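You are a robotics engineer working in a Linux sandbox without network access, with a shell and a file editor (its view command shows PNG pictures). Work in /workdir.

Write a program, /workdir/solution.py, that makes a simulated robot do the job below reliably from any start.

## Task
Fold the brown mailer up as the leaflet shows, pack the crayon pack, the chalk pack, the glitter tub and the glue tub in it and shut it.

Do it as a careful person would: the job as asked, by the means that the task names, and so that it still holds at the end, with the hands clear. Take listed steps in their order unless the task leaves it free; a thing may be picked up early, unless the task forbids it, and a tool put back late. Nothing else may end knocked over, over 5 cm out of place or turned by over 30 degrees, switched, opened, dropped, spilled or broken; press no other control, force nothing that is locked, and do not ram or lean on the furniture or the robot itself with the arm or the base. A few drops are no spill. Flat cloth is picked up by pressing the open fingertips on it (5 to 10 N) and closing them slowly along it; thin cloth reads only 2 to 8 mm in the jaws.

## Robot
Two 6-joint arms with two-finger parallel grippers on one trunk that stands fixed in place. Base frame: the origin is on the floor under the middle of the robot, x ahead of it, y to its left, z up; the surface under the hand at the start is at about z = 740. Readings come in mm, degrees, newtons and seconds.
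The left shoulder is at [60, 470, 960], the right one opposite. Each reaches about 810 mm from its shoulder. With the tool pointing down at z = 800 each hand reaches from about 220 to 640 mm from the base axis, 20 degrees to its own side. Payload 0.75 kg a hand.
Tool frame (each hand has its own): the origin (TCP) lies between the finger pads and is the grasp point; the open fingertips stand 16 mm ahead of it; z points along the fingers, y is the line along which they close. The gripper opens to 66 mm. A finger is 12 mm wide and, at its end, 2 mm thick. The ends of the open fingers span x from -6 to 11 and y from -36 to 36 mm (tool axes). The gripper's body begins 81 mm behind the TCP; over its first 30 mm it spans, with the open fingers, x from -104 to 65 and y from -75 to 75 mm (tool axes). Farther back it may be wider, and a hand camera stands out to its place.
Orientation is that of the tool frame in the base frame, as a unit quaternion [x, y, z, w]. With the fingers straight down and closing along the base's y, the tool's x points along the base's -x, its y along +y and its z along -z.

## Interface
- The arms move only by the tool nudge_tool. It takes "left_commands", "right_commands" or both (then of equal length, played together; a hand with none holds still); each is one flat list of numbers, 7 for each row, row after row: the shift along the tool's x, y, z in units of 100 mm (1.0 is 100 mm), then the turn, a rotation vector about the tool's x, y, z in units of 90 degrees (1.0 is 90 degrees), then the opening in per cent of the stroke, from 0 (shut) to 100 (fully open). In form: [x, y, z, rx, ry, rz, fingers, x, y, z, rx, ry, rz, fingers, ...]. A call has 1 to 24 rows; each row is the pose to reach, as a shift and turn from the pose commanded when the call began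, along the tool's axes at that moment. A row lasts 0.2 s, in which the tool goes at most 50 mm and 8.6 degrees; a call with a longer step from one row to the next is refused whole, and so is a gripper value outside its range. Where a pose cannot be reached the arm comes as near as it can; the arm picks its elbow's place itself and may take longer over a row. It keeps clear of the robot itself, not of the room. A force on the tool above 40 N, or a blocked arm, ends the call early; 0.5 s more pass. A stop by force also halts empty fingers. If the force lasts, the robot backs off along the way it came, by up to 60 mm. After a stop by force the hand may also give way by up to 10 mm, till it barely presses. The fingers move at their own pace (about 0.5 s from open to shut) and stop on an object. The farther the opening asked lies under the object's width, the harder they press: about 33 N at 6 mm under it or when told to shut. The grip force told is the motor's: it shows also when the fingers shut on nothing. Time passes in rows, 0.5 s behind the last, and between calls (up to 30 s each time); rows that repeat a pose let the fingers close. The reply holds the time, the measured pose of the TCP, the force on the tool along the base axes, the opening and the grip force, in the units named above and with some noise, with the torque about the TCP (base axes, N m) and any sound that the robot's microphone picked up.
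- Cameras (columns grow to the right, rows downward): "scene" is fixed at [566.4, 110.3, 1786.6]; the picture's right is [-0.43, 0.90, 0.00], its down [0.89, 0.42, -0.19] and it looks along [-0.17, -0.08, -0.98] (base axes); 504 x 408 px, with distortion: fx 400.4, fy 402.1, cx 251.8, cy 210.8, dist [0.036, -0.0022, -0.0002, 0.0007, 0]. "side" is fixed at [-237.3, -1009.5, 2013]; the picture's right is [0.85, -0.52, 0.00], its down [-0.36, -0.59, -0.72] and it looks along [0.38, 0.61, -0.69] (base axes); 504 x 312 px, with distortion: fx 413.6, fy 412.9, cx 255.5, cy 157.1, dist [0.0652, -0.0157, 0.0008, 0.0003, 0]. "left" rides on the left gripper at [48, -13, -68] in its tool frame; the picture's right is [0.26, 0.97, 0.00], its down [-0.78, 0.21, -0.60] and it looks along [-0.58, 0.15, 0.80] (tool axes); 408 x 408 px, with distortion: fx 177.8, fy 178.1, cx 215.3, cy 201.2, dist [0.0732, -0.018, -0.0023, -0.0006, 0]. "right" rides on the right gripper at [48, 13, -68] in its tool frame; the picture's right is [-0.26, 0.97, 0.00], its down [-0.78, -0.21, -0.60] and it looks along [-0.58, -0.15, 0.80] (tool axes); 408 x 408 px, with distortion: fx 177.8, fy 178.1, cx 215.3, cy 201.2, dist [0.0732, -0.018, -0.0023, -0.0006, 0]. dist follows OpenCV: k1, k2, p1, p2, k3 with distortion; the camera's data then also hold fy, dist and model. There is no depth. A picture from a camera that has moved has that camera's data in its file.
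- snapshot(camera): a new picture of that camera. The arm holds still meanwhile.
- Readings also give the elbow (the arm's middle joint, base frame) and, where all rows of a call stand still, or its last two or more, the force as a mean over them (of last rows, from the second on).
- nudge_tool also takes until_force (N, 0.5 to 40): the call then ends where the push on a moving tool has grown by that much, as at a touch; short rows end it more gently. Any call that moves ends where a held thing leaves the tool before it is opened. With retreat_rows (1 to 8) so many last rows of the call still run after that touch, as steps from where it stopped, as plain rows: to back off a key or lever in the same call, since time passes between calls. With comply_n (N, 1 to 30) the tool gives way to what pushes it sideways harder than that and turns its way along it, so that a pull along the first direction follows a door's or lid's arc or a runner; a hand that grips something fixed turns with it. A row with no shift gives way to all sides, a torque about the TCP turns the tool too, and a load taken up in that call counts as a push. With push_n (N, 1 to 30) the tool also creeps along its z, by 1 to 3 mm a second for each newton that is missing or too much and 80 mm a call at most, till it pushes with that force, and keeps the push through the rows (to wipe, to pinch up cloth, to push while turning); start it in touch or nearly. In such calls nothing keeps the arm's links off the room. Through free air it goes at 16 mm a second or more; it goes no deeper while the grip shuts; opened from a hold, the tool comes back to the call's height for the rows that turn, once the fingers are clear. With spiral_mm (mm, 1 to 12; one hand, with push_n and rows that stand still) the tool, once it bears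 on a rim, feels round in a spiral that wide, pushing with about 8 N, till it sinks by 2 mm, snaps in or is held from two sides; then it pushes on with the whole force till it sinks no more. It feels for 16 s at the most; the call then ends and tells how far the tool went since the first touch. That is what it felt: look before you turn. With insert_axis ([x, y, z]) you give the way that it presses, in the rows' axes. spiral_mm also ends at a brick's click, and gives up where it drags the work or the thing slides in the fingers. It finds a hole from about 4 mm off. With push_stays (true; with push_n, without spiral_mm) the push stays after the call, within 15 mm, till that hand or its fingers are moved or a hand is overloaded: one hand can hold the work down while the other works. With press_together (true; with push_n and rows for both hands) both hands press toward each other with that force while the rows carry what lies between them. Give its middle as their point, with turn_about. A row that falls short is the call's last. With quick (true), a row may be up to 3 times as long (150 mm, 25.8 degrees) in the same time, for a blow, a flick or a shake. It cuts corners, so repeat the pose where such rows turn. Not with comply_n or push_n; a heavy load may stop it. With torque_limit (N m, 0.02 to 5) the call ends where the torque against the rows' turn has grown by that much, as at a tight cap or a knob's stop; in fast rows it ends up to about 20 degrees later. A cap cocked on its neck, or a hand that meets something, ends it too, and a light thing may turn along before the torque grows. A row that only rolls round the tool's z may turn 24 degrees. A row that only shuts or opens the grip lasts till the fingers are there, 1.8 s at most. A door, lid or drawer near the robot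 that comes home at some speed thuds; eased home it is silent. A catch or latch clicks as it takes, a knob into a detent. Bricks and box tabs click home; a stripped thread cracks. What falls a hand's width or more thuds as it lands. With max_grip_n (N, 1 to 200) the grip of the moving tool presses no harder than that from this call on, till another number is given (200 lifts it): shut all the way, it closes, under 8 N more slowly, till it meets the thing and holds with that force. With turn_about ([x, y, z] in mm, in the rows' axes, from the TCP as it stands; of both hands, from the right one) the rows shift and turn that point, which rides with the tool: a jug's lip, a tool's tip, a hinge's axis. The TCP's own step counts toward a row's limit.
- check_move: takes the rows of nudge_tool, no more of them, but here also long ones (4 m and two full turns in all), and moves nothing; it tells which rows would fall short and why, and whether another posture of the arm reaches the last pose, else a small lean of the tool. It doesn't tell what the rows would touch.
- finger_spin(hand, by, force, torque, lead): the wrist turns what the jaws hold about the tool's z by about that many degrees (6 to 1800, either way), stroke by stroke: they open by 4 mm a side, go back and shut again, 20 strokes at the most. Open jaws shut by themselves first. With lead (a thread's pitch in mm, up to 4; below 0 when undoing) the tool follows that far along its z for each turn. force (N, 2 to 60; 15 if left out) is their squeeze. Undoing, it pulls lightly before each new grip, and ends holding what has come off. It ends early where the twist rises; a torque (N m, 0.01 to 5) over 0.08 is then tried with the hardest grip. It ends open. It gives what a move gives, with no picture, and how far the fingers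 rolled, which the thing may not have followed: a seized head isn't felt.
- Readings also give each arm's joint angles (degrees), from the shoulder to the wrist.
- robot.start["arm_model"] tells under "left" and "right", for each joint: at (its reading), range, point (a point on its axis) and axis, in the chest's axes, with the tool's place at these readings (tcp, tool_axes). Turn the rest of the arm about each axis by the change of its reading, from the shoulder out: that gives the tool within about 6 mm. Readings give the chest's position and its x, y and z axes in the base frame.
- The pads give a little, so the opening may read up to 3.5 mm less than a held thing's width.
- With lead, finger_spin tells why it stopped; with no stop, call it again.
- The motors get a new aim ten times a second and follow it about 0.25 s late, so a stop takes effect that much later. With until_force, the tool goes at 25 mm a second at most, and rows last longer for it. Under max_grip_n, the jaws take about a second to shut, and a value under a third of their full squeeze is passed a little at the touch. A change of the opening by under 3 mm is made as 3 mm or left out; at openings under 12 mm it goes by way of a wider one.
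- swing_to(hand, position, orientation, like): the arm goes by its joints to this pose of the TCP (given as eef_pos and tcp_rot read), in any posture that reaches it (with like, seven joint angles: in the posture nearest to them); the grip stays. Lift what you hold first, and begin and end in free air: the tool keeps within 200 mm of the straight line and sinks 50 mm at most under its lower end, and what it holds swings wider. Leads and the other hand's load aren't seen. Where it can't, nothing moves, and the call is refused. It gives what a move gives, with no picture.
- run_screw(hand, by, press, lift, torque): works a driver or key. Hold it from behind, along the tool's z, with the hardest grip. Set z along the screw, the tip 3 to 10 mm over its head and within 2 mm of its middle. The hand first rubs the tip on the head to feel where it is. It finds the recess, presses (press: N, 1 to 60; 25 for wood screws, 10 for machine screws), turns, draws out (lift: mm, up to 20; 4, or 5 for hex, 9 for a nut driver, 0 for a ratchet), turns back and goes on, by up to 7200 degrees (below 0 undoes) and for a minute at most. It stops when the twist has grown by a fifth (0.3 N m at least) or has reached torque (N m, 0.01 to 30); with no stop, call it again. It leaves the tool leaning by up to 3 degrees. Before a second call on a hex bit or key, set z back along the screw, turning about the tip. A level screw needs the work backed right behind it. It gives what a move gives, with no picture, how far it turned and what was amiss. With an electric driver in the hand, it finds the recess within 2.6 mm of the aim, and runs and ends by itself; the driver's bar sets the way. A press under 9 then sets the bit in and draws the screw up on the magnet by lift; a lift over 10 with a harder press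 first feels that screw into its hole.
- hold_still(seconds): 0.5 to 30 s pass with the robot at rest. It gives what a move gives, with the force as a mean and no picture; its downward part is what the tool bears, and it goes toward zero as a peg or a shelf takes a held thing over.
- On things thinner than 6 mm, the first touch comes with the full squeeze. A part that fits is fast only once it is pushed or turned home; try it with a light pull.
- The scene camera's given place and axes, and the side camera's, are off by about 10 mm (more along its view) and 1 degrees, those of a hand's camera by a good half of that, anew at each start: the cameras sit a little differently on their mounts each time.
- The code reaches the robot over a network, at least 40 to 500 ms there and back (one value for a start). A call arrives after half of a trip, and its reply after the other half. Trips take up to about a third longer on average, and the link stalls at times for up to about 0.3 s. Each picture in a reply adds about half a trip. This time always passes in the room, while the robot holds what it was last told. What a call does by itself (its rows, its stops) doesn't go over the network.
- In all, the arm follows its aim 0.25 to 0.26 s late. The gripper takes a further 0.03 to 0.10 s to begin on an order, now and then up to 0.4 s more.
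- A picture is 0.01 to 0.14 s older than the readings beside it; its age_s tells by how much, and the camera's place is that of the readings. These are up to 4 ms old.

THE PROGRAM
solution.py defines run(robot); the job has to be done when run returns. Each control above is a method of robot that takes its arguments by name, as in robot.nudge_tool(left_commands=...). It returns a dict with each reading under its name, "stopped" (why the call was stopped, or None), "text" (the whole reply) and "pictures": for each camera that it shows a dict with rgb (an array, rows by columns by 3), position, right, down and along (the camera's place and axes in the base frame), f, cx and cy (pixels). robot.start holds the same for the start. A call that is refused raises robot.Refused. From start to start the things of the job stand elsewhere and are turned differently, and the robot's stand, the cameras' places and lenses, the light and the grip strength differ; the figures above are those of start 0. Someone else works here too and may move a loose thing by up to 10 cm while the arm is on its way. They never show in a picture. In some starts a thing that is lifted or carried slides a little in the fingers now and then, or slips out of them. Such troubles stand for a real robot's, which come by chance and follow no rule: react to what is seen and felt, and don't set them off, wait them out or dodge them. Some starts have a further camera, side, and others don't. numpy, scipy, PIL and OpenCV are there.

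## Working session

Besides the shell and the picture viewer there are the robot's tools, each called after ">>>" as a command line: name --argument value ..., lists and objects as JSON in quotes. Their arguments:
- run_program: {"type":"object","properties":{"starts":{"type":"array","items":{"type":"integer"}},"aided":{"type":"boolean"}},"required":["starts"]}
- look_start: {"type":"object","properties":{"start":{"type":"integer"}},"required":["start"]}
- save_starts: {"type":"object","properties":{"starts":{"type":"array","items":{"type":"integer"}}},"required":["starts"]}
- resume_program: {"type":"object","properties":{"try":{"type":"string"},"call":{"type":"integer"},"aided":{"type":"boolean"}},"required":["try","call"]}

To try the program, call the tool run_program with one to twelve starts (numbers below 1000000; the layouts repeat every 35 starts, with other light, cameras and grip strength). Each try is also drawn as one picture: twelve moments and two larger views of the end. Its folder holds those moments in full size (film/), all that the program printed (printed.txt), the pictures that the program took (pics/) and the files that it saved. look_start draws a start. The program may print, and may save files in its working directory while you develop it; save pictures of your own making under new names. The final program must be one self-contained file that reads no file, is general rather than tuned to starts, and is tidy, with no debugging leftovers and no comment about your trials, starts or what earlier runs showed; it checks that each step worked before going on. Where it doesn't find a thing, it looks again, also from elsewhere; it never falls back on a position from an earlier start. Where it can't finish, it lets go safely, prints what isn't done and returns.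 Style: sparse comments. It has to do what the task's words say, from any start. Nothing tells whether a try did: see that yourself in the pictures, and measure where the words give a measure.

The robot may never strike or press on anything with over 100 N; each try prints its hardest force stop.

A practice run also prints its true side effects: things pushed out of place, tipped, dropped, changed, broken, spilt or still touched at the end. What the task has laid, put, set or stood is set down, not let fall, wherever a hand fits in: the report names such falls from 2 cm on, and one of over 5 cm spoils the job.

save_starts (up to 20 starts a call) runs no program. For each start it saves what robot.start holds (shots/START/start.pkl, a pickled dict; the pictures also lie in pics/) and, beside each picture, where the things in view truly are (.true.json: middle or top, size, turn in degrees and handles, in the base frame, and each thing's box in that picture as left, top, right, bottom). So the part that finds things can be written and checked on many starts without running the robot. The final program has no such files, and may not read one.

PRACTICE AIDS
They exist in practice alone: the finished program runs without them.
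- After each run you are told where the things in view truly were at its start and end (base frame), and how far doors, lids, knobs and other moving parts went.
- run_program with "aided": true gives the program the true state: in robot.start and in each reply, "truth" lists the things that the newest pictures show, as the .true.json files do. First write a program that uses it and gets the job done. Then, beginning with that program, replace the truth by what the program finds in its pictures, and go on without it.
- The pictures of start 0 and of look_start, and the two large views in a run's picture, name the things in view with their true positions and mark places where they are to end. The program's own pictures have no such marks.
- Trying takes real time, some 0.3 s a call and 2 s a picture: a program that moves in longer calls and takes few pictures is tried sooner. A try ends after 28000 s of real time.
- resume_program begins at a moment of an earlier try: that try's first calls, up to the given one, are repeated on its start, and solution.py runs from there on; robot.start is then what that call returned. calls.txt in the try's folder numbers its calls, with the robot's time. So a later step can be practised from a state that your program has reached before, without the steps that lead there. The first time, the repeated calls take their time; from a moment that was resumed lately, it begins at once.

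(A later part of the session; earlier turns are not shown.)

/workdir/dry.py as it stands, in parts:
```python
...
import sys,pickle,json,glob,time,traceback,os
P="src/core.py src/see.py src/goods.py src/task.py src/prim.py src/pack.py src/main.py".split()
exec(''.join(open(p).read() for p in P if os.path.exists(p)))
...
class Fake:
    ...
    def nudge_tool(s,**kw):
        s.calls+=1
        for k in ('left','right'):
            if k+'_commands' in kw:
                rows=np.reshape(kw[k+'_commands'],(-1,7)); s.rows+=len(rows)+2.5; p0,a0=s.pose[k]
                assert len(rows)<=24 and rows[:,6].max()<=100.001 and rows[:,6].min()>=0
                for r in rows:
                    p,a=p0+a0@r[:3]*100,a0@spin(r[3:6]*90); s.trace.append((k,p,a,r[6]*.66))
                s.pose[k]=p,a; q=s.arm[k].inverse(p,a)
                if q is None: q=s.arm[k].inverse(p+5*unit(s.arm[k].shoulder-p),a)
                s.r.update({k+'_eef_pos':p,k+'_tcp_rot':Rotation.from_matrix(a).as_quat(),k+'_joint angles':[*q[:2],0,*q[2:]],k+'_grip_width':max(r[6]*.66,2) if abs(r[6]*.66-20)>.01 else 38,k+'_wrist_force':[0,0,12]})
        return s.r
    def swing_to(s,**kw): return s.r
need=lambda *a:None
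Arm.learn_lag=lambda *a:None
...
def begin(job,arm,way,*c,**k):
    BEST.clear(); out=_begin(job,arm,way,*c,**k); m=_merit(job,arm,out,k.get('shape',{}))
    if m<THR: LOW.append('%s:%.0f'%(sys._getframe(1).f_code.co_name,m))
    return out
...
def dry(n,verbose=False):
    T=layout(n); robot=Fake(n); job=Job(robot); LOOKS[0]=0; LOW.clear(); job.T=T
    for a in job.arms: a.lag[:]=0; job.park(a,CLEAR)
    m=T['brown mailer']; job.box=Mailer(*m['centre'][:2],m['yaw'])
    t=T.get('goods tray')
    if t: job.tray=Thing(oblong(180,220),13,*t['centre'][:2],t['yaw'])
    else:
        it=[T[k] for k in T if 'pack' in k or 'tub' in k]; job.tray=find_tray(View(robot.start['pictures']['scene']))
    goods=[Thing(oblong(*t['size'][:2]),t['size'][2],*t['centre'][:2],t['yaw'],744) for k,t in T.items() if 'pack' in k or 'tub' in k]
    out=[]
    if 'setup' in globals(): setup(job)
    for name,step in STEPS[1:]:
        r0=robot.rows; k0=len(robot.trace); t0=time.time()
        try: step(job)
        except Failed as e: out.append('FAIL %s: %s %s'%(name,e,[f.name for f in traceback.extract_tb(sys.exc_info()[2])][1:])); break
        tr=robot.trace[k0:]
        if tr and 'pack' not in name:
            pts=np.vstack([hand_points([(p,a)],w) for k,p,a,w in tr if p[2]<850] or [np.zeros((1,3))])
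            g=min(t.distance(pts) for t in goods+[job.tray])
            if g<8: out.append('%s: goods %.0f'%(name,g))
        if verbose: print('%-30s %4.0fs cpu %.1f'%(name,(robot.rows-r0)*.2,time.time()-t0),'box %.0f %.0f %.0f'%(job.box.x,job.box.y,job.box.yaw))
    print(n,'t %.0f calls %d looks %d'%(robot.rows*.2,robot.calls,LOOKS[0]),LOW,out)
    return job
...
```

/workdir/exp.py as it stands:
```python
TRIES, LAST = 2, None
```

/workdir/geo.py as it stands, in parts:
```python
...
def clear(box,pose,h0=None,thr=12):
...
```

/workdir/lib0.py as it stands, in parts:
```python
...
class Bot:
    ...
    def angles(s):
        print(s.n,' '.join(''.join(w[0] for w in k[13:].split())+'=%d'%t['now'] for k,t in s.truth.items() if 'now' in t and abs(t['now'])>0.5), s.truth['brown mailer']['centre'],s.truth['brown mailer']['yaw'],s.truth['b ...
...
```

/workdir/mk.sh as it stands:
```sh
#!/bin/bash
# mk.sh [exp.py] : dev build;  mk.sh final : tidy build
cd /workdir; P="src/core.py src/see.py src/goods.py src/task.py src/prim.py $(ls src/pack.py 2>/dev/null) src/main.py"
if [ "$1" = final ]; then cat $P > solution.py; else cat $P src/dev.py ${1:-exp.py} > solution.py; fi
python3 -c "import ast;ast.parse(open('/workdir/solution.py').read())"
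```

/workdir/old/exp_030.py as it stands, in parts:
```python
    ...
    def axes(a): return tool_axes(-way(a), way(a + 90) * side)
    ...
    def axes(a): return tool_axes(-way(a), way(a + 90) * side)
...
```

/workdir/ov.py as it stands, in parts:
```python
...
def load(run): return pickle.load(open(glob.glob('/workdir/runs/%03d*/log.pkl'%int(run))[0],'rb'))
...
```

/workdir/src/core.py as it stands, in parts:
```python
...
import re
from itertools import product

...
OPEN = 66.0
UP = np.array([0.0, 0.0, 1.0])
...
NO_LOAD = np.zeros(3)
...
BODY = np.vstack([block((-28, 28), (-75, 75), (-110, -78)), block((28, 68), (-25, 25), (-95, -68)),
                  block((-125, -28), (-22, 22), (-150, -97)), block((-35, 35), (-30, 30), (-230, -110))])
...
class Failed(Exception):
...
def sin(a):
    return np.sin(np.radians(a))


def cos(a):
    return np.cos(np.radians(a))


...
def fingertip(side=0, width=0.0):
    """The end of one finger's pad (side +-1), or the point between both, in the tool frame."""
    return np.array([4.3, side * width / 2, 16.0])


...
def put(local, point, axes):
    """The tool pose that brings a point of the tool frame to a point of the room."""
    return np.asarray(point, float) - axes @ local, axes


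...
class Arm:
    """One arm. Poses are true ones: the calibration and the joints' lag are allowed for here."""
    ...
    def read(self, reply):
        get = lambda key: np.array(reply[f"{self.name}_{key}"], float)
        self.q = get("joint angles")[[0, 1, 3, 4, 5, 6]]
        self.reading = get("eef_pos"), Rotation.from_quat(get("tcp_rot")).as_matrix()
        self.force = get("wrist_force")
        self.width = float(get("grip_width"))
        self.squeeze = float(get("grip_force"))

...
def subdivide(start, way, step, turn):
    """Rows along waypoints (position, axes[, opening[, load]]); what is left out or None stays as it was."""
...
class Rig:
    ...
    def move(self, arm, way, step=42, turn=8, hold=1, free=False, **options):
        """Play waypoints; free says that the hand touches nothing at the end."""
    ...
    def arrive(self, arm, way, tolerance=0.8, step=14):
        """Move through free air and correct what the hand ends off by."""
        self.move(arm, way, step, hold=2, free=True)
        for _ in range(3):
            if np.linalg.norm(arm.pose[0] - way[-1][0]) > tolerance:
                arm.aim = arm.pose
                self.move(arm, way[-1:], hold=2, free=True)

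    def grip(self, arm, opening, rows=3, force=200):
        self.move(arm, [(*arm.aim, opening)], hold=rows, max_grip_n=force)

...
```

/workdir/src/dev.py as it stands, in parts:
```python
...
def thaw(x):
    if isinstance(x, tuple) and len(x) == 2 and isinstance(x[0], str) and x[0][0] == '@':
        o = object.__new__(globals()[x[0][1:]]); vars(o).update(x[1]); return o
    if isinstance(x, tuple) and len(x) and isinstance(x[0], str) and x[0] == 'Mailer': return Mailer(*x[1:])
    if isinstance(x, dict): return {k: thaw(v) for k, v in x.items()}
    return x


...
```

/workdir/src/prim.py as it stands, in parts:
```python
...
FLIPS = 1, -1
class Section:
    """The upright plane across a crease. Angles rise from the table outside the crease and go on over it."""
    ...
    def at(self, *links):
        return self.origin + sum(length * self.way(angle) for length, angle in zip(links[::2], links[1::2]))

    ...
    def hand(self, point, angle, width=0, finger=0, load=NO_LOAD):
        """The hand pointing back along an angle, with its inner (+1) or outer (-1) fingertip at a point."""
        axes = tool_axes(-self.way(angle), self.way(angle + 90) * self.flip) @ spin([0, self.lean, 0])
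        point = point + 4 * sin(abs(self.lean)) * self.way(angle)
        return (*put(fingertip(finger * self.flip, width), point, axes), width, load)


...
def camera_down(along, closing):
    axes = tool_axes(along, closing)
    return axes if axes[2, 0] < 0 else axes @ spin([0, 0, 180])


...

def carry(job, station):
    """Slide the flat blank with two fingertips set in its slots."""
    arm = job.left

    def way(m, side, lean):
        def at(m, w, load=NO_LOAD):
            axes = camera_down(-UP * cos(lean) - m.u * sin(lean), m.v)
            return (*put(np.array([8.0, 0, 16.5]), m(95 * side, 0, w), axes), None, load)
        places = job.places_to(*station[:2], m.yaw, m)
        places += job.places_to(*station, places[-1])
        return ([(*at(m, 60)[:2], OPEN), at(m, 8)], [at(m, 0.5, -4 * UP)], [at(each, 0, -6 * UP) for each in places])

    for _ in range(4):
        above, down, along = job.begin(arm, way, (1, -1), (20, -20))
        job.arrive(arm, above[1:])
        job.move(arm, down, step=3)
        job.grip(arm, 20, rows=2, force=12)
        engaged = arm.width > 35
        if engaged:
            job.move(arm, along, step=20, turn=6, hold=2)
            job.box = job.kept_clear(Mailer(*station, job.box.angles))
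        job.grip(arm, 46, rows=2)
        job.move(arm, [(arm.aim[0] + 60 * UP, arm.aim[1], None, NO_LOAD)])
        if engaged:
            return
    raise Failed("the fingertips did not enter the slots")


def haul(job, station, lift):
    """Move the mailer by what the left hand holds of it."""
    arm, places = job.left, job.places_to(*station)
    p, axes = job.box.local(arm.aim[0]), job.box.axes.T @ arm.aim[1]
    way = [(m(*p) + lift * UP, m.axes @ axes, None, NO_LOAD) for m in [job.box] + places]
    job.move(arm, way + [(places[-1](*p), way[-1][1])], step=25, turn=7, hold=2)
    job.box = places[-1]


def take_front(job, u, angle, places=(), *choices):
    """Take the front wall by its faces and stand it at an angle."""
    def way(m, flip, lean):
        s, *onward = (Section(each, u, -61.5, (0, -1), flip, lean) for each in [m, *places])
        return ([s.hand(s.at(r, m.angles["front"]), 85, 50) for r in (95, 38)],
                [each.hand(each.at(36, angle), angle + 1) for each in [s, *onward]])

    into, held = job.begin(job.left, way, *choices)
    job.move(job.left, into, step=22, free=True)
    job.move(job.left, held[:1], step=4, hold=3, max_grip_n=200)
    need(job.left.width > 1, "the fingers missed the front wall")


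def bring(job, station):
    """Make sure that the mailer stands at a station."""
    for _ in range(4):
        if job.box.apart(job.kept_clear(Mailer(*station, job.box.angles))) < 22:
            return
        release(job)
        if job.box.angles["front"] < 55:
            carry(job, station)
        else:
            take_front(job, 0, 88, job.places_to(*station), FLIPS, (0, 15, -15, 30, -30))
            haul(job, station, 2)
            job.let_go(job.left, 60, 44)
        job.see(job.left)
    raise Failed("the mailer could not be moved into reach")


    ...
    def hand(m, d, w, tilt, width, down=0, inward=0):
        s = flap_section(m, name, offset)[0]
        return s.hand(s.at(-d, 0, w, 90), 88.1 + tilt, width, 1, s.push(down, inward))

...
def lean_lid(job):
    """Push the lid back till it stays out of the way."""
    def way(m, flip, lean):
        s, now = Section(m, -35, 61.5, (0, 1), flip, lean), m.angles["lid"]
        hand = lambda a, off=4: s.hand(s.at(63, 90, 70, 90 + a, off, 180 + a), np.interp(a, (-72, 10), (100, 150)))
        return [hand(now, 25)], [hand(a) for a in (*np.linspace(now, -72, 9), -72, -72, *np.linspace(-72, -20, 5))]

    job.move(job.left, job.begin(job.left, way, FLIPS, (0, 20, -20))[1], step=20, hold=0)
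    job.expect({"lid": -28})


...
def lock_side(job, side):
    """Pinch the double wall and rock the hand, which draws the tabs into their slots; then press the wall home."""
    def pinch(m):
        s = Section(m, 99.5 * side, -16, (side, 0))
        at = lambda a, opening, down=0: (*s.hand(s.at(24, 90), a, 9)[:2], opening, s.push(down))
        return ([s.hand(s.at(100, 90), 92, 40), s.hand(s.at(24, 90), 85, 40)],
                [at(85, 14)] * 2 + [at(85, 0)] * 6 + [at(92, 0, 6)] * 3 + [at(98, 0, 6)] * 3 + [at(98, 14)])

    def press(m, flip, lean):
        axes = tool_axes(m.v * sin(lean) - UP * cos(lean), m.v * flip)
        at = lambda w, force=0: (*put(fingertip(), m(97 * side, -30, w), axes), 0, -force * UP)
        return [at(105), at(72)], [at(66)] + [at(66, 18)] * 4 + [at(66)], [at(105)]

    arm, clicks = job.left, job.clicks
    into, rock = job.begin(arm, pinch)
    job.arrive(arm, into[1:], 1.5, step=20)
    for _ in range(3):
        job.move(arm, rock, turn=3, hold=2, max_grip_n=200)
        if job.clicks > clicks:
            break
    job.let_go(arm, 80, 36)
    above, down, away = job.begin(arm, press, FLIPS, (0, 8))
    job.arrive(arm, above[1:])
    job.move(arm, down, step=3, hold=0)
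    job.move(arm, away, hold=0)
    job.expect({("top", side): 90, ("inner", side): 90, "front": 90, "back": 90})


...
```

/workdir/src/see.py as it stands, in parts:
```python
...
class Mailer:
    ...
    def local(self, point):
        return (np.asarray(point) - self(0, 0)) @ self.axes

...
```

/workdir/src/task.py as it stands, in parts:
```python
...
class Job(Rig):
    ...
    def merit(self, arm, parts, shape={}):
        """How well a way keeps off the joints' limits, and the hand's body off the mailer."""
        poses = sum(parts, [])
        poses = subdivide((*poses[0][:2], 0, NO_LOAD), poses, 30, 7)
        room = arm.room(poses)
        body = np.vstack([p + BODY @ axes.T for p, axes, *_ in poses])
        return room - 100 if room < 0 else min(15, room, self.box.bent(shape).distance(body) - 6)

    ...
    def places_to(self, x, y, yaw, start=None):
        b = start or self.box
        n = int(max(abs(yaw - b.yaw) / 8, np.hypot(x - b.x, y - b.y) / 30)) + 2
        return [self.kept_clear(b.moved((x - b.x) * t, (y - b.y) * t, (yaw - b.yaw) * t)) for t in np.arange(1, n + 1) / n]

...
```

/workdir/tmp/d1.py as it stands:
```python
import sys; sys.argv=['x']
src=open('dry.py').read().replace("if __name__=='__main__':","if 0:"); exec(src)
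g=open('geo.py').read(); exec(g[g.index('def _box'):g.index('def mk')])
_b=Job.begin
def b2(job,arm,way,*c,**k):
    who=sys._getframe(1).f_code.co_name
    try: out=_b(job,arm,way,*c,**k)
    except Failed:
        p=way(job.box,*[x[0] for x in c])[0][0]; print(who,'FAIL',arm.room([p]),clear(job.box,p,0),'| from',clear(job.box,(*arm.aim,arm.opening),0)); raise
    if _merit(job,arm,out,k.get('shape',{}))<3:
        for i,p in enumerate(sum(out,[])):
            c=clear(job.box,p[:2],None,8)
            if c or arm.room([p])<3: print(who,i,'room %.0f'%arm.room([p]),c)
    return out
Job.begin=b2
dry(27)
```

```bash
cd /workdir; python3 - <<'E'
s=open('src/task.py').read()
s=s.replace('''        """How well a way keeps off the joints' limits, and the hand's body off the mailer."""
        poses = sum(parts, [])
        poses = subdivide((*poses[0][:2], 0, NO_LOAD), poses, 30, 7)
        room = arm.room(poses)
        body = np.vstack([p + BODY @ axes.T for p, axes, *_ in poses])
''','''        """How well a way keeps off the joints' limits, and in its first two parts the hand's body off the mailer."""
        rows = lambda parts: subdivide((*parts[0][0][:2], 0, NO_LOAD), sum(parts, []), 30, 7)
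        room = arm.room(rows(parts))
        body = np.vstack([p + BODY @ axes.T for p, axes, *_ in rows(parts[:2])])
''')
open('src/task.py','w').write(s)
s=open('src/prim.py').read()
s=s.replace('''        return ([s.hand(s.at(r, m.angles["front"]), 85, 50) for r in (95, 38)],
                [each.hand(each.at(36, angle), angle + 1) for each in [s, *onward]])

    into, held = job.begin(job.left, way, *choices)''','''        held = [each.hand(each.at(36, angle), angle + 1) for each in [s, *onward]]
        return [s.hand(s.at(r, m.angles["front"]), 85, 50) for r in (95, 38)], held[:1], held[1:]

    into, held, _ = job.begin(job.left, way, *choices)''')
s=s.replace("job.move(job.left, held[:1], step=4","job.move(job.left, held, step=4")
s=s.replace("Section(m, 99.5 * side, -16,","Section(m, 99.5 * side, -28,")
s=s.replace("FLIPS, (0, 20, -20))[1]",'FLIPS, (0, 20, -20), shape={"lid": -80})[1]')
s=s.replace("FLIPS, (0, 15, -15, 30, -30))\n    job.arrive",'FLIPS, (0, 15, -15, 30, -30), shape={"lid": 90, "tuck": 90})\n    job.arrive')
open('src/prim.py','w').write(s)
E
python3 tmp/d1.py | grep -v '^roll_side'; python3 dry.py 27
```

```text
lock_side 0 room 50 cam/tuck 7
squeeze 2 room 23 cam/inner- 8
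squeeze 3 room 21 cam/inner- 8
squeeze 4 room 19 cam/inner- 8
squeeze 15 room 16 rail/wing- 7
squeeze 16 room 16 rail/wing- 7
lock_side 1 room 28 d405/lid 3, d405/wing- 1
lock_side 2 room 28 d405/lid 3, d405/wing- 1
lock_side 3 room 28 d405/lid 3, d405/wing- 1
lock_side 4 room 28 d405/lid 3, d405/wing- 1
lock_side 5 room 28 d405/lid 3, d405/wing- 1
lock_side 6 room 28 d405/lid 3, d405/wing- 1
lock_side 7 room 28 d405/lid 3, d405/wing- 1
lock_side 8 room 28 d405/lid 3, d405/wing- 1
lock_side 9 room 28 d405/lid 3, d405/wing- 1
lock_side 10 room 33 d405/lid 1, d405/wing- 2
lock_side 11 room 33 d405/lid 1, d405/wing- 2
lock_side 12 room 33 d405/lid 1, d405/wing- 2
lock_side 13 room 38 d405/lid 0, d405/wing- 2
lock_side 14 room 38 d405/lid 0, d405/wing- 2
lock_side 15 room 38 d405/lid 0, d405/wing- 2
lock_side 16 room 38 d405/lid 0, d405/wing- 2
27 t 613 calls 214 looks 89 ['b2:2', 'b2:3', 'b2:2', 'b2:-5'] []
the front wall                   74s cpu 0.7 box 364 299 -17
raising the tuck flap            37s cpu 0.2 box 328 240 -88
the back wall                    64s cpu 0.5 box 328 240 -88
raising the right inner wall     43s cpu 0.4 box 385 215 85
the right front ear              10s cpu 0.4 box 385 215 85
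the right back ear               14s cpu 0.4 box 385 215 85
the right outer wall             26s cpu 0.1 box 385 215 85
rolling the right wall           51s cpu 0.6 box 385 215 85
locking the right wall           20s cpu 0.4 box 385 215 85
the right wing                   34s cpu 0.7 box 385 215 85
leaning the lid back             49s cpu 0.9 box 390 200 -88
the left front ear               13s cpu 0.3 box 390 200 -88
the left back ear                11s cpu 0.4 box 390 200 -88
the left outer wall              24s cpu 0.1 box 390 200 -88
rolling the left wall            21s cpu 0.2 box 390 200 -88
locking the left wall            19s cpu 0.2 box 390 200 -88
the tuck flap                    22s cpu 0.3 box 390 200 -88
the left wing                    37s cpu 0.8 box 390 200 -88
shutting the lid                 34s cpu 0.9 box 390 200 -88
27 t 613 calls 214 looks 89 ['lock_side:2', 'squeeze:3', 'roll_side:2', 'lock_side:-5'] []
```

```bash
cd /workdir; python3 - <<'E'
s=open('src/prim.py').read()
s=s.replace('''    def pinch(m):
        s = Section(m, 99.5 * side, -28, (side, 0))''','''    def pinch(m, flip, lean):
        s = Section(m, 99.5 * side, -28, (side, 0), flip, lean)''')
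s=s.replace("into, rock = job.begin(arm, pinch)","into, rock = job.begin(arm, pinch, FLIPS, (0, 8, -8))")
open('src/prim.py','w').write(s)
E
python3 dry.py $(seq 0 17) > tmp/o1 2>&1 & python3 dry.py $(seq 18 34) > tmp/o2 2>&1; wait; cat tmp/o1 tmp/o2 | cut -c1-260
```

```text
0 t 618 calls 215 looks 89 ['squeeze:3', 'roll_side:2'] []
1 t 613 calls 212 looks 89 ['squeeze:3', 'roll_side:2'] []
2 t 618 calls 215 looks 89 ['squeeze:3', 'roll_side:2'] []
3 t 614 calls 213 looks 89 ['squeeze:3', 'roll_side:2'] []
4 t 616 calls 213 looks 89 ['squeeze:3', 'roll_side:2'] ['raising the right inner wall: goods -10', 'rolling the right wall: goods -3']
5 t 617 calls 214 looks 89 ['squeeze:3', 'roll_side:2'] []
6 t 617 calls 214 looks 89 ['squeeze:3', 'roll_side:2'] []
7 t 18 calls 6 looks 2 ['carry:-101'] ["FAIL the front wall: the left hand cannot reach [397. 233. 758.] ['fold_front', 'bring', 'carry', 'move', 'within_limits', 'commands']"]
8 t 18 calls 6 looks 2 ['carry:-101'] ["FAIL the front wall: the left hand cannot reach [393. 232. 758.] ['fold_front', 'bring', 'carry', 'move', 'within_limits', 'commands']"]
9 t 617 calls 215 looks 89 ['squeeze:3', 'roll_side:2'] []
10 t 617 calls 215 looks 89 ['squeeze:3', 'roll_side:2'] []
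11 t 618 calls 213 looks 89 ['carry:-101', 'squeeze:3', 'roll_side:2'] ['raising the right inner wall: goods 5']
12 t 617 calls 213 looks 89 ['carry:-101', 'squeeze:3', 'roll_side:2'] []
13 t 615 calls 213 looks 89 ['squeeze:3', 'roll_side:2'] []
14 t 618 calls 214 looks 89 ['carry:-101', 'squeeze:3', 'roll_side:2'] ['the back wall: goods -15', 'raising the right inner wall: goods -21', 'rolling the right wall: goods -13', 'leaning the lid back: goods -8']
15 t 616 calls 213 looks 89 ['squeeze:3', 'roll_side:2'] []
16 t 617 calls 214 looks 89 ['squeeze:3', 'roll_side:2'] []
17 t 615 calls 214 looks 89 ['bear_on:1', 'bear_on:-101', 'squeeze:3', 'roll_side:2'] ['the back wall: goods 8', 'raising the right inner wall: goods -21', 'rolling the right wall: goods -15']
18 t 617 calls 215 looks 89 ['squeeze:3', 'roll_side:2'] []
19 t 615 calls 213 looks 89 ['squeeze:3', 'roll_side:2'] ['raising the right inner wall: goods -0', 'rolling the right wall: goods 4']
20 t 616 calls 213 looks 89 ['squeeze:3', 'roll_side:2'] []
21 t 617 calls 214 looks 89 ['squeeze:3', 'roll_side:2'] []
22 t 617 calls 214 looks 89 ['carry:-101', 'squeeze:3', 'roll_side:2'] []
23 t 614 calls 213 looks 89 ['squeeze:3', 'roll_side:2'] ['the back wall: goods 4', 'raising the right inner wall: goods -11', 'rolling the right wall: goods -5', 'leaning the lid back: goods 2']
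24 t 611 calls 212 looks 89 ['squeeze:3', 'roll_side:2'] []
25 t 614 calls 213 looks 89 ['squeeze:3', 'roll_side:2'] []
26 t 614 calls 213 looks 89 ['squeeze:3', 'roll_side:2'] ['the back wall: goods -13', 'raising the right inner wall: goods -17', 'rolling the right wall: goods -13', 'leaning the lid back: goods 3']
27 t 619 calls 215 looks 89 ['squeeze:3', 'roll_side:2'] []
28 t 618 calls 214 looks 89 ['carry:-101', 'squeeze:3', 'roll_side:2'] []
29 t 10 calls 3 looks 0 [] ["FAIL the front wall: the left hand finds no free way ['fold_front', 'bring', 'carry', 'begin', 'begin', 'go']"]
30 t 616 calls 213 looks 89 ['squeeze:3', 'roll_side:2'] []
31 t 618 calls 214 looks 89 ['squeeze:3', 'roll_side:2'] ['raising the right inner wall: goods -7', 'rolling the right wall: goods -3']
32 t 614 calls 213 looks 89 ['squeeze:3', 'roll_side:2'] ['raising the right inner wall: goods 6', 'rolling the right wall: goods 7']
33 t 615 calls 214 looks 89 ['squeeze:3', 'roll_side:2'] ['the back wall: goods 2', 'raising the right inner wall: goods -18', 'rolling the right wall: goods -14']
34 t 617 calls 214 looks 89 ['squeeze:3', 'roll_side:2'] []
```

```bash
cd /workdir; python3 - <<'E'
s=open('dry.py').read()
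s=s.replace("; s.trace.append((k,p,a,r[6]*.66))","")
s=s.replace("need=lambda","""TRACE=[]
_cmd=Arm.commands
def cmd(a,rows):
    TRACE.extend((a.name,*r[:3]) for r in rows); return _cmd(a,rows)
Arm.commands=cmd
need=lambda""")
s=s.replace("robot.trace","TRACE").replace("LOW.clear();","LOW.clear(); TRACE.clear();").replace("THR=3","THR=1")
s=s.replace("out.append('%s: goods %.0f'%(name,g))","out.append('%s y%.0f: goods %.0f'%(name[-14:],job.box.y,g))")
open('dry.py','w').write(s)
s=open('src/prim.py').read()
a=s.index('def carry'); b=s.index('def haul')
s=s[:a]+'''def carry(job, station):
    """Slide the flat blank toward a station, as far as the arm gets, with two fingertips set in its slots."""
    arm = job.left

    def at(m, w, load=NO_LOAD, *, hold):
        side, lean = hold
        axes = camera_down(-UP * cos(lean) - m.u * sin(lean), m.v)
        return (*put(np.array([8.0, 0, 16.5]), m(95 * side, 0, w), axes), None, load)

    def reachable(m, hold):
        places = [m] + job.places_to(*station[:2], m.yaw, m)
        places += job.places_to(*station, places[-1])
        return list(takewhile(lambda each: arm.room([at(each, w, hold=hold) for w in (0, 60)]) > 4, places))

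    for _ in range(4):
        hold = max(product((1, -1), (20, -20)), key=lambda hold: len(reachable(job.box, hold)))
        job.begin(arm, lambda m: [[(*at(m, 60, hold=hold)[:2], OPEN)]])
        job.arrive(arm, [at(job.box, 8, hold=hold)])
        job.move(arm, [at(job.box, 0.5, -4 * UP, hold=hold)], step=3)
        job.grip(arm, 20, rows=2, force=12)
        places = reachable(job.box, hold) if arm.width > 35 else []
        if places:
            job.move(arm, [at(m, 0, -6 * UP, hold=hold) for m in places], step=20, turn=6, hold=2)
            job.box = places[-1]
        job.grip(arm, 46, rows=2)
        job.move(arm, [(arm.aim[0] + 60 * UP, arm.aim[1], None, NO_LOAD)])
        if places:
            return
    raise Failed("the fingertips did not enter the slots")


'''.replace("def at(m, w, load=NO_LOAD, *, hold):\n        side, lean = hold","def at(m, w, side, lean, load=NO_LOAD):").replace(", -4 * UP, hold=hold)",", *hold, -4 * UP)").replace(", -6 * UP, hold=hold)",", *hold, -6 * UP)").replace("hold=hold)","*hold)")+s[b:]
open('src/prim.py','w').write(s)
s=open('src/core.py').read()
s=s.replace("import product","import product, takewhile")
open('src/core.py','w').write(s)
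E
python3 dry.py 4 7 8 11 14 17 19 > tmp/o1 2>&1 & python3 dry.py 23 26 28 29 31 32 33 > tmp/o2 2>&1; wait; cat tmp/o1 tmp/o2 | cut -c1-260
```

```text
4 t 617 calls 213 looks 89 [] []
7 t 630 calls 220 looks 93 [] []
8 t 630 calls 220 looks 93 [] []
11 t 634 calls 221 looks 93 [] []
14 t 632 calls 221 looks 93 [] ['the back wall y279: goods 5', 'ght inner wall y269: goods 5', 'the right wall y269: goods 5']
17 t 615 calls 214 looks 89 ['bear_on:-101'] ['ght inner wall y314: goods 5', 'the right wall y314: goods 5']
19 t 615 calls 213 looks 89 [] []
23 t 615 calls 213 looks 89 [] []
26 t 614 calls 213 looks 89 [] ['ght inner wall y278: goods 5', 'the right wall y278: goods 5']
28 t 633 calls 222 looks 93 [] []
29 t 636 calls 222 looks 93 [] []
31 t 618 calls 214 looks 89 [] []
32 t 614 calls 213 looks 89 [] []
33 t 615 calls 214 looks 89 [] ['the back wall y294: goods 5', 'ght inner wall y302: goods 5', 'the right wall y302: goods 5']
```

```bash
cd /workdir
echo 'TRIES, LAST = 2, "the back wall"' > exp.py; ./mk.sh
```

```text
(no output)
```

>>> run_program --starts '[27,3,17]' --aided true

```text
start 27: the program ran to its end; ended at 361 s after 164 calls; force stops 1, the hardest at 40 N; side effects: none; picture: runs/089_start27/film.png
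truly, at the start (base frame, mm): brown mailer middle [369.0, 146.0, 741.0], turned -89.0 degrees; crayon pack middle [561.0, -310.0, 753.0], turned -171.0 degrees; brown mailer inside top [373.0, 146.0, 743.0], turned -89.0 degrees; chalk pack middle [481.0, -317.0, 753.0], turned -176.0 degrees; glitter tub middle [551.0, -210.0, 756.0], turned -174.0 degrees; glue tub middle [472.0, -218.0, 756.0], turned -174.0 degrees; brown mailer right outer wall middle [371.0, 11.0, 741.0], turned to 0.0 degrees (shut 90.0, open 0.0); brown mailer right wall top middle [372.0, -23.0, 741.0], turned to 0.0 degrees (shut 90.0, open 0.0); brown mailer right front ear middle [280.0, 17.0, 741.0], turned to -0.0 degrees (shut 90.0, open 0.0); brown mailer right inner wall middle [373.0, -58.0, 741.0], turned to 0.0 degrees (shut 90.0, open 0.0); brown mailer right back ear middle [463.0, 21.0, 741.0], turned to 0.0 degrees (shut 90.0, open 0.0); brown mailer front wall middle [276.0, 145.0, 741.0], turned to 0.0 degrees (shut 90.0, open 0.0); brown mailer back wall middle [462.0, 148.0, 741.0], turned to -0.0 degrees (shut 90.0, open 0.0); brown mailer right lid wing middle [556.0, 34.0, 741.0], turned to 0.0 degrees (shut 90.0, open 0.0); brown mailer lid middle [553.0, 150.0, 741.0], turned to -0.0 degrees (shut 90.0, open 0.0); brown mailer left outer wall middle [366.0, 281.0, 741.0], turned to 0.0 degrees (shut 90.0, open 0.0)
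truly, at the end (base frame, mm): brown mailer middle [329.0, 237.0, 741.0], turned -87.0 degrees; crayon pack middle [561.0, -310.0, 753.0], turned -171.0 degrees; brown mailer inside top [333.0, 238.0, 743.0], turned -87.0 degrees; chalk pack middle [481.0, -317.0, 753.0], turned -176.0 degrees; glitter tub middle [551.0, -210.0, 756.0], turned -174.0 degrees; glue tub middle [472.0, -218.0, 756.0], turned -174.0 degrees; brown mailer tuck flap middle [427.0, 243.0, 948.0], turned to 12.3 degrees (shut 90.0, open 0.0); brown mailer lid middle [419.0, 243.0, 861.0], turned to 8.0 degrees (shut 90.0, open 0.0); brown mailer right lid wing middle [426.0, 127.0, 862.0], turned to 0.5 degrees (shut 90.0, open 0.0); brown mailer left lid wing middle [412.0, 358.0, 862.0], turned to 0.2 degrees (shut 90.0, open 0.0); brown mailer right inner wall middle [342.0, 33.0, 742.0], turned to -0.0 degrees (shut 90.0, open 0.0); brown mailer right wall top middle [340.0, 68.0, 742.0], turned to 0.3 degrees (shut 90.0, open 0.0); brown mailer back wall middle [400.0, 242.0, 772.0], turned to 72.7 degrees (shut 90.0, open 0.0); brown mailer right back ear middle [408.0, 114.0, 770.0], turned to -1.2 degrees (shut 90.0, open 0.0); brown mailer right front ear middle [269.0, 106.0, 771.0], turned to -1.1 degrees (shut 90.0, open 0.0); brown mailer right outer wall middle [337.0, 103.0, 742.0], turned to 0.2 degrees (shut 90.0, open 0.0)
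truly, parts that move: brown mailer right outer wall turns from 90 (shut) to 0 (open) degrees: 0 at the start, 0 to 0.6 on the way, 0.2 at the end; brown mailer right wall top turns from 90 (shut) to 0 (open) degrees: 0 at the start, -0.1 to 0.3 on the way, 0.3 at the end; brown mailer right front ear turns from 90 (shut) to 0 (open) degrees: -0 at the start, -5.7 to 0.1 on the way, -1.1 at the end; brown mailer right inner wall turns from 90 (shut) to 0 (open) degrees: 0 at the start, -0.1 to 0 on the way, -0 at the end; brown mailer right back ear turns from 90 (shut) to 0 (open) degrees: 0 at the start, -1.2 to 0.7 on the way, -1.2 at the end; brown mailer front wall turns from 90 (shut) to 0 (open) degrees: 0 at the start, 0 to 139.7 on the way, 78.8 at the end; brown mailer back wall turns from 90 (shut) to 0 (open) degrees: -0 at the start, -0 to 137.8 on the way, 72.7 at the end; brown mailer right lid wing turns from 90 (shut) to 0 (open) degrees: 0 at the start, 0 to 0.5 on the way, 0.5 at the end

start 3: the program ran to its end; ended at 341 s after 166 calls; force stops 1, the hardest at 40 N; side effects: none; picture: runs/089_start3/film.png
truly, at the start (base frame, mm): brown mailer middle [391.0, 211.0, 741.0], turned -72.0 degrees; crayon pack middle [451.0, -253.0, 753.0], turned 128.0 degrees; brown mailer inside top [395.0, 212.0, 743.0], turned -72.0 degrees; chalk pack middle [405.0, -187.0, 753.0], turned 123.0 degrees; glitter tub middle [532.0, -195.0, 756.0], turned 125.0 degrees; glue tub middle [486.0, -130.0, 756.0], turned 125.0 degrees; goods tray middle [462.0, -196.0, 746.0], turned 125.0 degrees; brown mailer front wall middle [303.0, 182.0, 741.0], turned to 0.0 degrees (shut 90.0, open 0.0); brown mailer right front ear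 middle [344.0, 61.0, 741.0], turned to -0.0 degrees (shut 90.0, open 0.0); brown mailer right outer wall middle [434.0, 83.0, 741.0], turned to 0.0 degrees (shut 90.0, open 0.0); brown mailer left front ear middle [264.0, 303.0, 741.0], turned to -0.0 degrees (shut 90.0, open 0.0); brown mailer right wall top middle [445.0, 50.0, 741.0], turned to 0.0 degrees (shut 90.0, open 0.0); brown mailer back wall middle [479.0, 241.0, 741.0], turned to -0.0 degrees (shut 90.0, open 0.0); brown mailer left outer wall middle [348.0, 339.0, 741.0], turned to 0.0 degrees (shut 90.0, open 0.0); brown mailer right inner wall middle [455.0, 17.0, 741.0], turned to 0.0 degrees (shut 90.0, open 0.0); brown mailer right back ear middle [518.0, 119.0, 741.0], turned to 0.0 degrees (shut 90.0, open 0.0)
truly, at the end (base frame, mm): brown mailer middle [332.0, 239.0, 742.0], turned -87.0 degrees; crayon pack middle [451.0, -253.0, 753.0], turned 128.0 degrees; brown mailer inside top [336.0, 239.0, 743.0], turned -87.0 degrees; chalk pack middle [405.0, -187.0, 753.0], turned 123.0 degrees; glitter tub middle [532.0, -195.0, 756.0], turned 125.0 degrees; glue tub middle [486.0, -130.0, 756.0], turned 125.0 degrees; brown mailer tuck flap middle [425.0, 243.0, 949.0], turned to 11.2 degrees (shut 90.0, open 0.0); brown mailer lid middle [418.0, 243.0, 862.0], turned to 7.1 degrees (shut 90.0, open 0.0); brown mailer right lid wing middle [424.0, 128.0, 863.0], turned to 1.1 degrees (shut 90.0, open 0.0); brown mailer left lid wing middle [413.0, 358.0, 863.0], turned to 0.2 degrees (shut 90.0, open 0.0); brown mailer right inner wall middle [342.0, 35.0, 743.0], turned to -0.0 degrees (shut 90.0, open 0.0); brown mailer right wall top middle [340.0, 69.0, 742.0], turned to 0.4 degrees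 (shut 90.0, open 0.0); brown mailer back wall middle [402.0, 242.0, 772.0], turned to 74.8 degrees (shut 90.0, open 0.0); brown mailer right back ear middle [408.0, 115.0, 770.0], turned to -1.2 degrees (shut 90.0, open 0.0); goods tray middle [462.0, -196.0, 746.0], turned 125.0 degrees; brown mailer right front ear middle [270.0, 108.0, 771.0], turned to -1.1 degrees (shut 90.0, open 0.0)
truly, parts that move: brown mailer front wall turns from 90 (shut) to 0 (open) degrees: 0 at the start, 0 to 139.7 on the way, 78.5 at the end; brown mailer right front ear turns from 90 (shut) to 0 (open) degrees: -0 at the start, -5.6 to -0 on the way, -1.1 at the end; brown mailer right outer wall turns from 90 (shut) to 0 (open) degrees: 0 at the start, 0 to 1.1 on the way, 0 at the end; brown mailer left front ear turns from 90 (shut) to 0 (open) degrees: -0 at the start, -5.6 to -0 on the way, -1.1 at the end; brown mailer right wall top turns from 90 (shut) to 0 (open) degrees: 0 at the start, -0.1 to 0.4 on the way, 0.4 at the end; brown mailer back wall turns from 90 (shut) to 0 (open) degrees: -0 at the start, -0.1 to 137.5 on the way, 74.8 at the end; brown mailer left outer wall turns from 90 (shut) to 0 (open) degrees: 0 at the start, -0.4 to 0.2 on the way, -0 at the end; brown mailer right inner wall turns from 90 (shut) to 0 (open) degrees: 0 at the start, 0 to 0 on the way, -0 at the end

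start 17: the program ran to its end; ended at 344 s after 151 calls; force stops 0; side effects: none; picture: runs/089_start17/film.png
truly, at the start (base frame, mm): brown mailer middle [316.0, 326.0, 741.0], turned -83.0 degrees; crayon pack middle [401.0, -5.0, 753.0], turned -14.0 degrees; brown mailer inside top [320.0, 326.0, 743.0], turned -83.0 degrees; chalk pack middle [478.0, -29.0, 753.0], turned -19.0 degrees; glitter tub middle [372.0, -101.0, 756.0], turned -17.0 degrees; glue tub middle [448.0, -124.0, 756.0], turned -17.0 degrees; brown mailer back wall middle [409.0, 337.0, 741.0], turned to -0.0 degrees (shut 90.0, open 0.0); brown mailer lid middle [499.0, 348.0, 741.0], turned to -0.0 degrees (shut 90.0, open 0.0); brown mailer left back ear middle [392.0, 463.0, 741.0], turned to 0.0 degrees (shut 90.0, open 0.0); brown mailer left lid wing middle [487.0, 462.0, 741.0], turned to 0.0 degrees (shut 90.0, open 0.0); brown mailer right back ear middle [422.0, 210.0, 741.0], turned to 0.0 degrees (shut 90.0, open 0.0); brown mailer left outer wall middle [300.0, 460.0, 741.0], turned to 0.0 degrees (shut 90.0, open 0.0); brown mailer right lid wing middle [514.0, 233.0, 741.0], turned to 0.0 degrees (shut 90.0, open 0.0); goods tray middle [427.0, -57.0, 746.0], turned -17.0 degrees; brown mailer tuck flap middle [587.0, 358.0, 741.0], turned to -0.0 degrees (shut 90.0, open 0.0); brown mailer left wall top middle [296.0, 495.0, 741.0], turned to 0.0 degrees (shut 90.0, open 0.0)
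truly, at the end (base frame, mm): brown mailer middle [335.0, 316.0, 741.0], turned -87.0 degrees; crayon pack middle [409.0, -9.0, 753.0], turned -17.0 degrees; brown mailer inside top [339.0, 317.0, 743.0], turned -87.0 degrees; chalk pack middle [484.0, -36.0, 753.0], turned -22.0 degrees; glitter tub middle [375.0, -103.0, 756.0], turned -20.0 degrees; glue tub middle [451.0, -130.0, 756.0], turned -20.0 degrees; brown mailer tuck flap middle [431.0, 321.0, 948.0], turned to 11.1 degrees (shut 90.0, open 0.0); brown mailer lid middle [422.0, 321.0, 861.0], turned to 6.5 degrees (shut 90.0, open 0.0); brown mailer right lid wing middle [428.0, 205.0, 862.0], turned to 1.2 degrees (shut 90.0, open 0.0); brown mailer left lid wing middle [417.0, 436.0, 862.0], turned to 0.2 degrees (shut 90.0, open 0.0); goods tray middle [433.0, -62.0, 746.0], turned -20.0 degrees; brown mailer right inner wall middle [345.0, 112.0, 743.0], turned to 0.0 degrees (shut 90.0, open 0.0); brown mailer right wall top middle [343.0, 147.0, 742.0], turned to 0.5 degrees (shut 90.0, open 0.0); brown mailer back wall middle [404.0, 320.0, 772.0], turned to 74.4 degrees (shut 90.0, open 0.0); brown mailer right back ear middle [411.0, 193.0, 770.0], turned to -1.2 degrees (shut 90.0, open 0.0); brown mailer right front ear middle [273.0, 186.0, 771.0], turned to -1.1 degrees (shut 90.0, open 0.0)
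truly, parts that move: brown mailer back wall turns from 90 (shut) to 0 (open) degrees: -0 at the start, -0.1 to 137.6 on the way, 74.4 at the end; brown mailer lid turns from 90 (shut) to 0 (open) degrees: -0 at the start, -0 to 20.3 on the way, 6.5 at the end; brown mailer left back ear turns from 90 (shut) to 0 (open) degrees: 0 at the start, -1.2 to 0.2 on the way, -1.2 at the end; brown mailer left lid wing turns from 90 (shut) to 0 (open) degrees: 0 at the start, 0 to 0.2 on the way, 0.2 at the end; brown mailer right back ear turns from 90 (shut) to 0 (open) degrees: 0 at the start, -1.2 to 1.4 on the way, -1.2 at the end; brown mailer left outer wall turns from 90 (shut) to 0 (open) degrees: 0 at the start, -0.1 to 0.2 on the way, -0 at the end; brown mailer right lid wing turns from 90 (shut) to 0 (open) degrees: 0 at the start, 0 to 1.4 on the way, 1.2 at the end; brown mailer tuck flap turns from 90 (shut) to 0 (open) degrees: -0 at the start, -16.5 to 85.1 on the way, 11.1 at the end
```

```bash
cd /workdir; for s in 27 3 17; do echo "## $s"; cut -c1-170 runs/089_start$s/log.txt; done
```

```text
## 27
37 survey (369 146 -89) d 2 4 0.3 z-0.0  | 1.00
CKPT finding the mailer | call 38 t 88 real 91
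42 carry (369 146 -89) d 3 0 0.3 z-0.2  | 1.00 1.00
  STOP 46 stopped in row 19 (left hand): the force on the tool passed its limit at 40 N (the readings are from after the
FAILED 46 the front wall : the left hand was stopped ['fold_front', 'bring', 'carry', 'logged_move', 'move']
54 T  (294 298 -82) d 78 -152 -6.7 z-0.2 
55 run (294 298 -82) d 2 2 -0.3 z0.0  | 1.00
58 carry (294 298 -82) d 2 -1 -0.2 z0.0  | 1.00 1.00
70 bring (354 290 -20) d 4 2 -0.0 z-0.6  | 1.00 1.00
73 prise (354 290 -20) d 2 3 -0.1 z0.4  | 1.00 1.00
82 prise (356 293 -22) d 2 3 0.7 z2.3 fw=18  | 1.00 1.00
85 take_flap (356 293 -22) d 1 3 0.7 z1.6  | 1.00 1.00
100 fold_front (355 289 -22) d 2 1 0.7 z0.6 fw=80  | 1.00 1.00
CKPT the front wall | call 101 t 223 real 352
104 prise (355 289 -22) d -0 4 0.7 z1.7  | 1.00 1.00
113 prise (352 281 -21) d 1 3 0.2 z1.9 tf=22  | 1.00 1.00
116 take_flap (352 281 -21) d 1 2 0.2 z1.8  | 0.97 1.00
128 lift_tuck (327 236 -88) d 3 0 0.3 z0.8 tf=61  | 1.00 1.00
CKPT raising the tuck flap | call 129 t 279 real 451
132 prise (327 236 -88) d 1 4 0.3 z-1.6  | 1.00 1.00
140 prise (330 235 -87) d 0 3 0.1 z-0.2 liw=16  | 1.00 1.00
144 pin (330 235 -87) d 1 2 0.1 z0.9  | 1.00 1.00
152 fold_back (330 235 -87) d 3 2 0.1 z1.8  | 1.00 1.00
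163 fold_back (329 237 -87) d 2 2 0.6 z-0.0 bw=73 l=8 tf=12  | 1.00
CKPT the back wall | call 164 t 360 real 608
## 3
35 survey (391 211 -72) d -1 3 0.7 z-0.0  | 1.00
CKPT finding the mailer | call 36 t 81 real 84
39 carry (391 211 -72) d 0 -1 0.8 z-0.4  | 1.00 1.00
51 bring (359 294 -20) d 1 1 0.7 z-0.4  | 1.00 1.00
54 prise (359 294 -20) d 0 1 0.7 z0.5  | 1.00 1.00
65 prise (359 297 -20) d 1 1 0.3 z1.2 fw=18  | 1.00 1.00
68 take_flap (359 297 -20) d -0 0 0.3 z1.0  | 1.00 1.00
84 fold_front (356 294 -19) d 0 1 -0.1 z0.6 fw=80  | 1.00 1.00
CKPT the front wall | call 85 t 180 real 286
88 prise (356 294 -19) d -1 4 -0.1 z1.3  | 1.00 1.00
  STOP 93 stopped in row 8 (left hand): the force on the tool passed its limit at 40 N (the readings are from after the 
FAILED 93 raising the tuck flap : the left hand was stopped ['lift_tuck', 'prise', 'logged_move', 'move']
101 T  (356 286 -19) d -1 12 -0.1 z1.3 tf=20-20 
102 run (356 286 -19) d -1 2 0.6 z0.0  | 1.00
105 prise (356 286 -19) d -2 4 0.6 z4.0  | 1.00 1.00
113 prise (359 277 -17) d 0 2 0.0 z0.3 tf=32  | 1.00 1.00
116 take_flap (359 277 -17) d -1 1 0.0 z1.4  | 0.99 1.00
127 lift_tuck (327 238 -88) d 1 -1 0.1 z1.3 tf=61  | 1.00 1.00
CKPT raising the tuck flap | call 128 t 260 real 433
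131 prise (327 238 -88) d -2 3 0.1 z-0.8  | 1.00 1.00
142 prise (331 236 -87) d -2 3 -0.3 z-0.2 liw=16  | 1.00 1.00
146 pin (331 236 -87) d -2 3 -0.3 z0.1  | 1.00 1.00
154 fold_back (331 237 -87) d 1 0 -0.3 z1.5  | 1.00 1.00
165 fold_back (332 239 -87) d -1 2 -0.1 z0.0 bw=75 l=7 tf=11  | 1.00
CKPT the back wall | call 166 t 341 real 590
## 17
36 survey (316 326 -83) d -1 -4 -0.7 z-0.0  | 1.00
CKPT finding the mailer | call 37 t 89 real 92
40 carry (316 326 -83) d -1 -7 -0.7 z-0.8  | 1.00 1.00
50 bring (361 298 -18) d 1 -7 -0.6 z-0.5  | 1.00 0.99
53 prise (361 298 -18) d 0 -6 -0.6 z-0.1  | 0.99 0.99
63 prise (363 301 -18) d -0 -5 -0.6 z0.7 fw=17  | 1.00 1.00
66 take_flap (363 301 -18) d -1 -4 -0.7 z1.3  | 1.00 1.00
82 fold_front (364 297 -19) d -0 -7 -0.3 z-0.1 fw=80  | 1.00 1.00
CKPT the front wall | call 83 t 193 real 303
86 prise (364 297 -19) d -1 -4 -0.4 z0.5  | 1.00 1.00
97 prise (365 289 -18) d 0 -3 -0.5 z0.5 tf=20  | 1.00 1.00
100 take_flap (365 289 -18) d 1 -3 -0.5 z0.5  | 1.00 1.00
112 lift_tuck (327 316 -89) d -0 -8 0.1 z1.3 tf=62  | 1.00 1.00
CKPT raising the tuck flap | call 113 t 253 real 407
116 prise (327 316 -89) d -0 -3 0.1 z-0.2  | 1.00 1.00
127 prise (332 314 -87) d -0 -5 -0.1 z0.2 liw=16  | 1.00 1.00
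131 pin (332 314 -87) d -3 -4 -0.2 z-0.0  | 1.00 1.00
139 fold_back (332 314 -87) d -0 -8 -0.2 z1.4  | 1.00 1.00
150 fold_back (335 316 -87) d -6 -5 -0.4 z0.0 bw=74-7 l=6+8 tf=11-3  | 1.00
CKPT the back wall | call 151 t 344 real 580
```

```bash
cd /workdir; cat > mv.py <<'E'
# mv.py run lo hi : moves of a run
import sys,pickle,glob
exec(open('geo.py').read())
d=glob.glob('runs/%s*'%sys.argv[1])[0]
for m in pickle.load(open(d+'/moves.pkl','rb')):
    if int(sys.argv[2])<=m['n']<=int(sys.argv[3]):
        b=thaw(m['box']); p,a=m['pose']
        if b is None: continue
        print(m['n'],m['who'][:10],m['arm'][0],'tip',b.local(p+a@fingertip()),'err',(p-m['aim'][0])@b.axes,'f',m['f']@b.axes,'ld',m['load']@b.axes,'w %.1f/%.0f sq %.0f'%(m['width'],m['opening'],m['squeeze']))
E
python3 mv.py 089_start27 42 48;  python3 mv.py 089_start3 88 94; cat mont.py; grep -n '^46\b' runs/089_start27/calls.txt | cut -c1-200; ls runs/089_start27/film
```

```text
43 carry l tip [98.   0.2  9.2] err [-0.3  0.3 -0.6] f [-7.8 -6.5  4.4] ld [0. 0. 0.] w 66.1/66 sq 0
44 carry l tip [98.5  0.7  3.5] err [0.1 0.6 1.3] f [-4.3 -2.7 11.6] ld [ 0.  0. -4.] w 66.1/66 sq 0
45 carry l tip [98.2  2.7  2.8] err [-0.2  2.7  0.6] f [1.8 4.4 8. ] ld [ 0.  0. -4.] w 38.2/20 sq 10
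46 carry l tip [-54.5 -60.5   3.1] err [0. 0. 0.] f [ 0.1 -0.4  1. ] ld [0. 0. 0.] w 38.0/20 sq 10
47 withdraw l tip [-79.5 -64.4  65.3] err [-0.7 -0.6 -3.4] f [ 5.4  6.8 -6.1] ld [0. 0. 0.] w 52.0/52 sq 0
48 travel l tip [-455.6 -117.8  250.5] err [ 0.9 -2.2 -3.7] f [-2.6  6.6  1.3] ld [0. 0. 0.] w 66.1/66 sq 0
89 prise l tip [  0.3 268.1   7.5] err [ 0.2 -0.1  0.1] f [3.3 1.1 4.5] ld [0. 0. 0.] w 65.8/66 sq 0
90 prise l tip [ -2.9 266.3  -0.2] err [-2.8 -1.8 -2.1] f [-2.8  0.3 18.7] ld [ -0.  -2. -14.] w 65.5/66 sq 0
91 prise l tip [ -2.9 266.3  -0.3] err [-2.9 -1.7 -2.3] f [-1.5  2.9 30. ] ld [ -0.   -2.7 -25.3] w 65.5/66 sq 0
92 prise l tip [ -2.9 266.2  -0.4] err [-2.9 -1.8 -2.4] f [-0.4  2.2 30.4] ld [ -0.   -2.7 -25.3] w 65.0/48 sq 15
93 prise l tip [ -2.2 256.8  22.5] err [0. 0. 0.] f [ 3.1 -2.1  2. ] ld [0. 0. 0.] w 51.4/48 sq 10
94 withdraw l tip [ -4.  209.   71.2] err [-2.3  0.2 -2.2] f [ 4.8  0.9 -7.6] ld [0. 0. 0.] w 65.7/65 sq 0
import sys,glob,cv2,numpy as np,os
# mont.py run first last [scale] [cols] [camfilter]
a=sys.argv; run=sorted(glob.glob('runs/*'))[-1] if a[1]=='-' else glob.glob(f'runs/{a[1]}*')[0]
lo,hi=int(a[2]),int(a[3]); sc=float(a[4]) if len(a)>4 else 1; cols=int(a[5]) if len(a)>5 else 4; flt=a[6].split(',') if len(a)>6 else None
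ims=[]
for f in sorted(glob.glob(run+'/pics/*.png'),key=lambda f:int(os.path.basename(f).split('_')[0])):
    b=os.path.basename(f); n=int(b.split('_')[0])
    if lo<=n<=hi and (not flt or b[:-4].split('_')[1] in flt):
        i=cv2.imread(f); i=(255*(i/255.)**0.75).astype(np.uint8)
        c=np.zeros((408,504 if not flt or 'scene' in flt or 'side' in flt else 408,3),np.uint8); c[:i.shape[0],:i.shape[1]]=i
        c=cv2.resize(c,None,fx=sc,fy=sc,interpolation=cv2.INTER_CUBIC); cv2.putText(c,b[:-4],(3,16),0,0.55,(0,255,255),2); ims.append(c)
while len(ims)%cols: ims.append(ims[0]*0)
cv2.imwrite('tmp/a.png',np.vstack([np.hstack(ims[i:i+cols]) for i in range(0,len(ims),cols)]))
46:46 110.5 s nudge_tool
00_0s.png
01_29s.png
02_60s.png
03_87s.png
04_113s.png
05_129s.png
06_155s.png
07_191s.png
08_227s.png
09_278s.png
10_311s.png
11_361s.png
```

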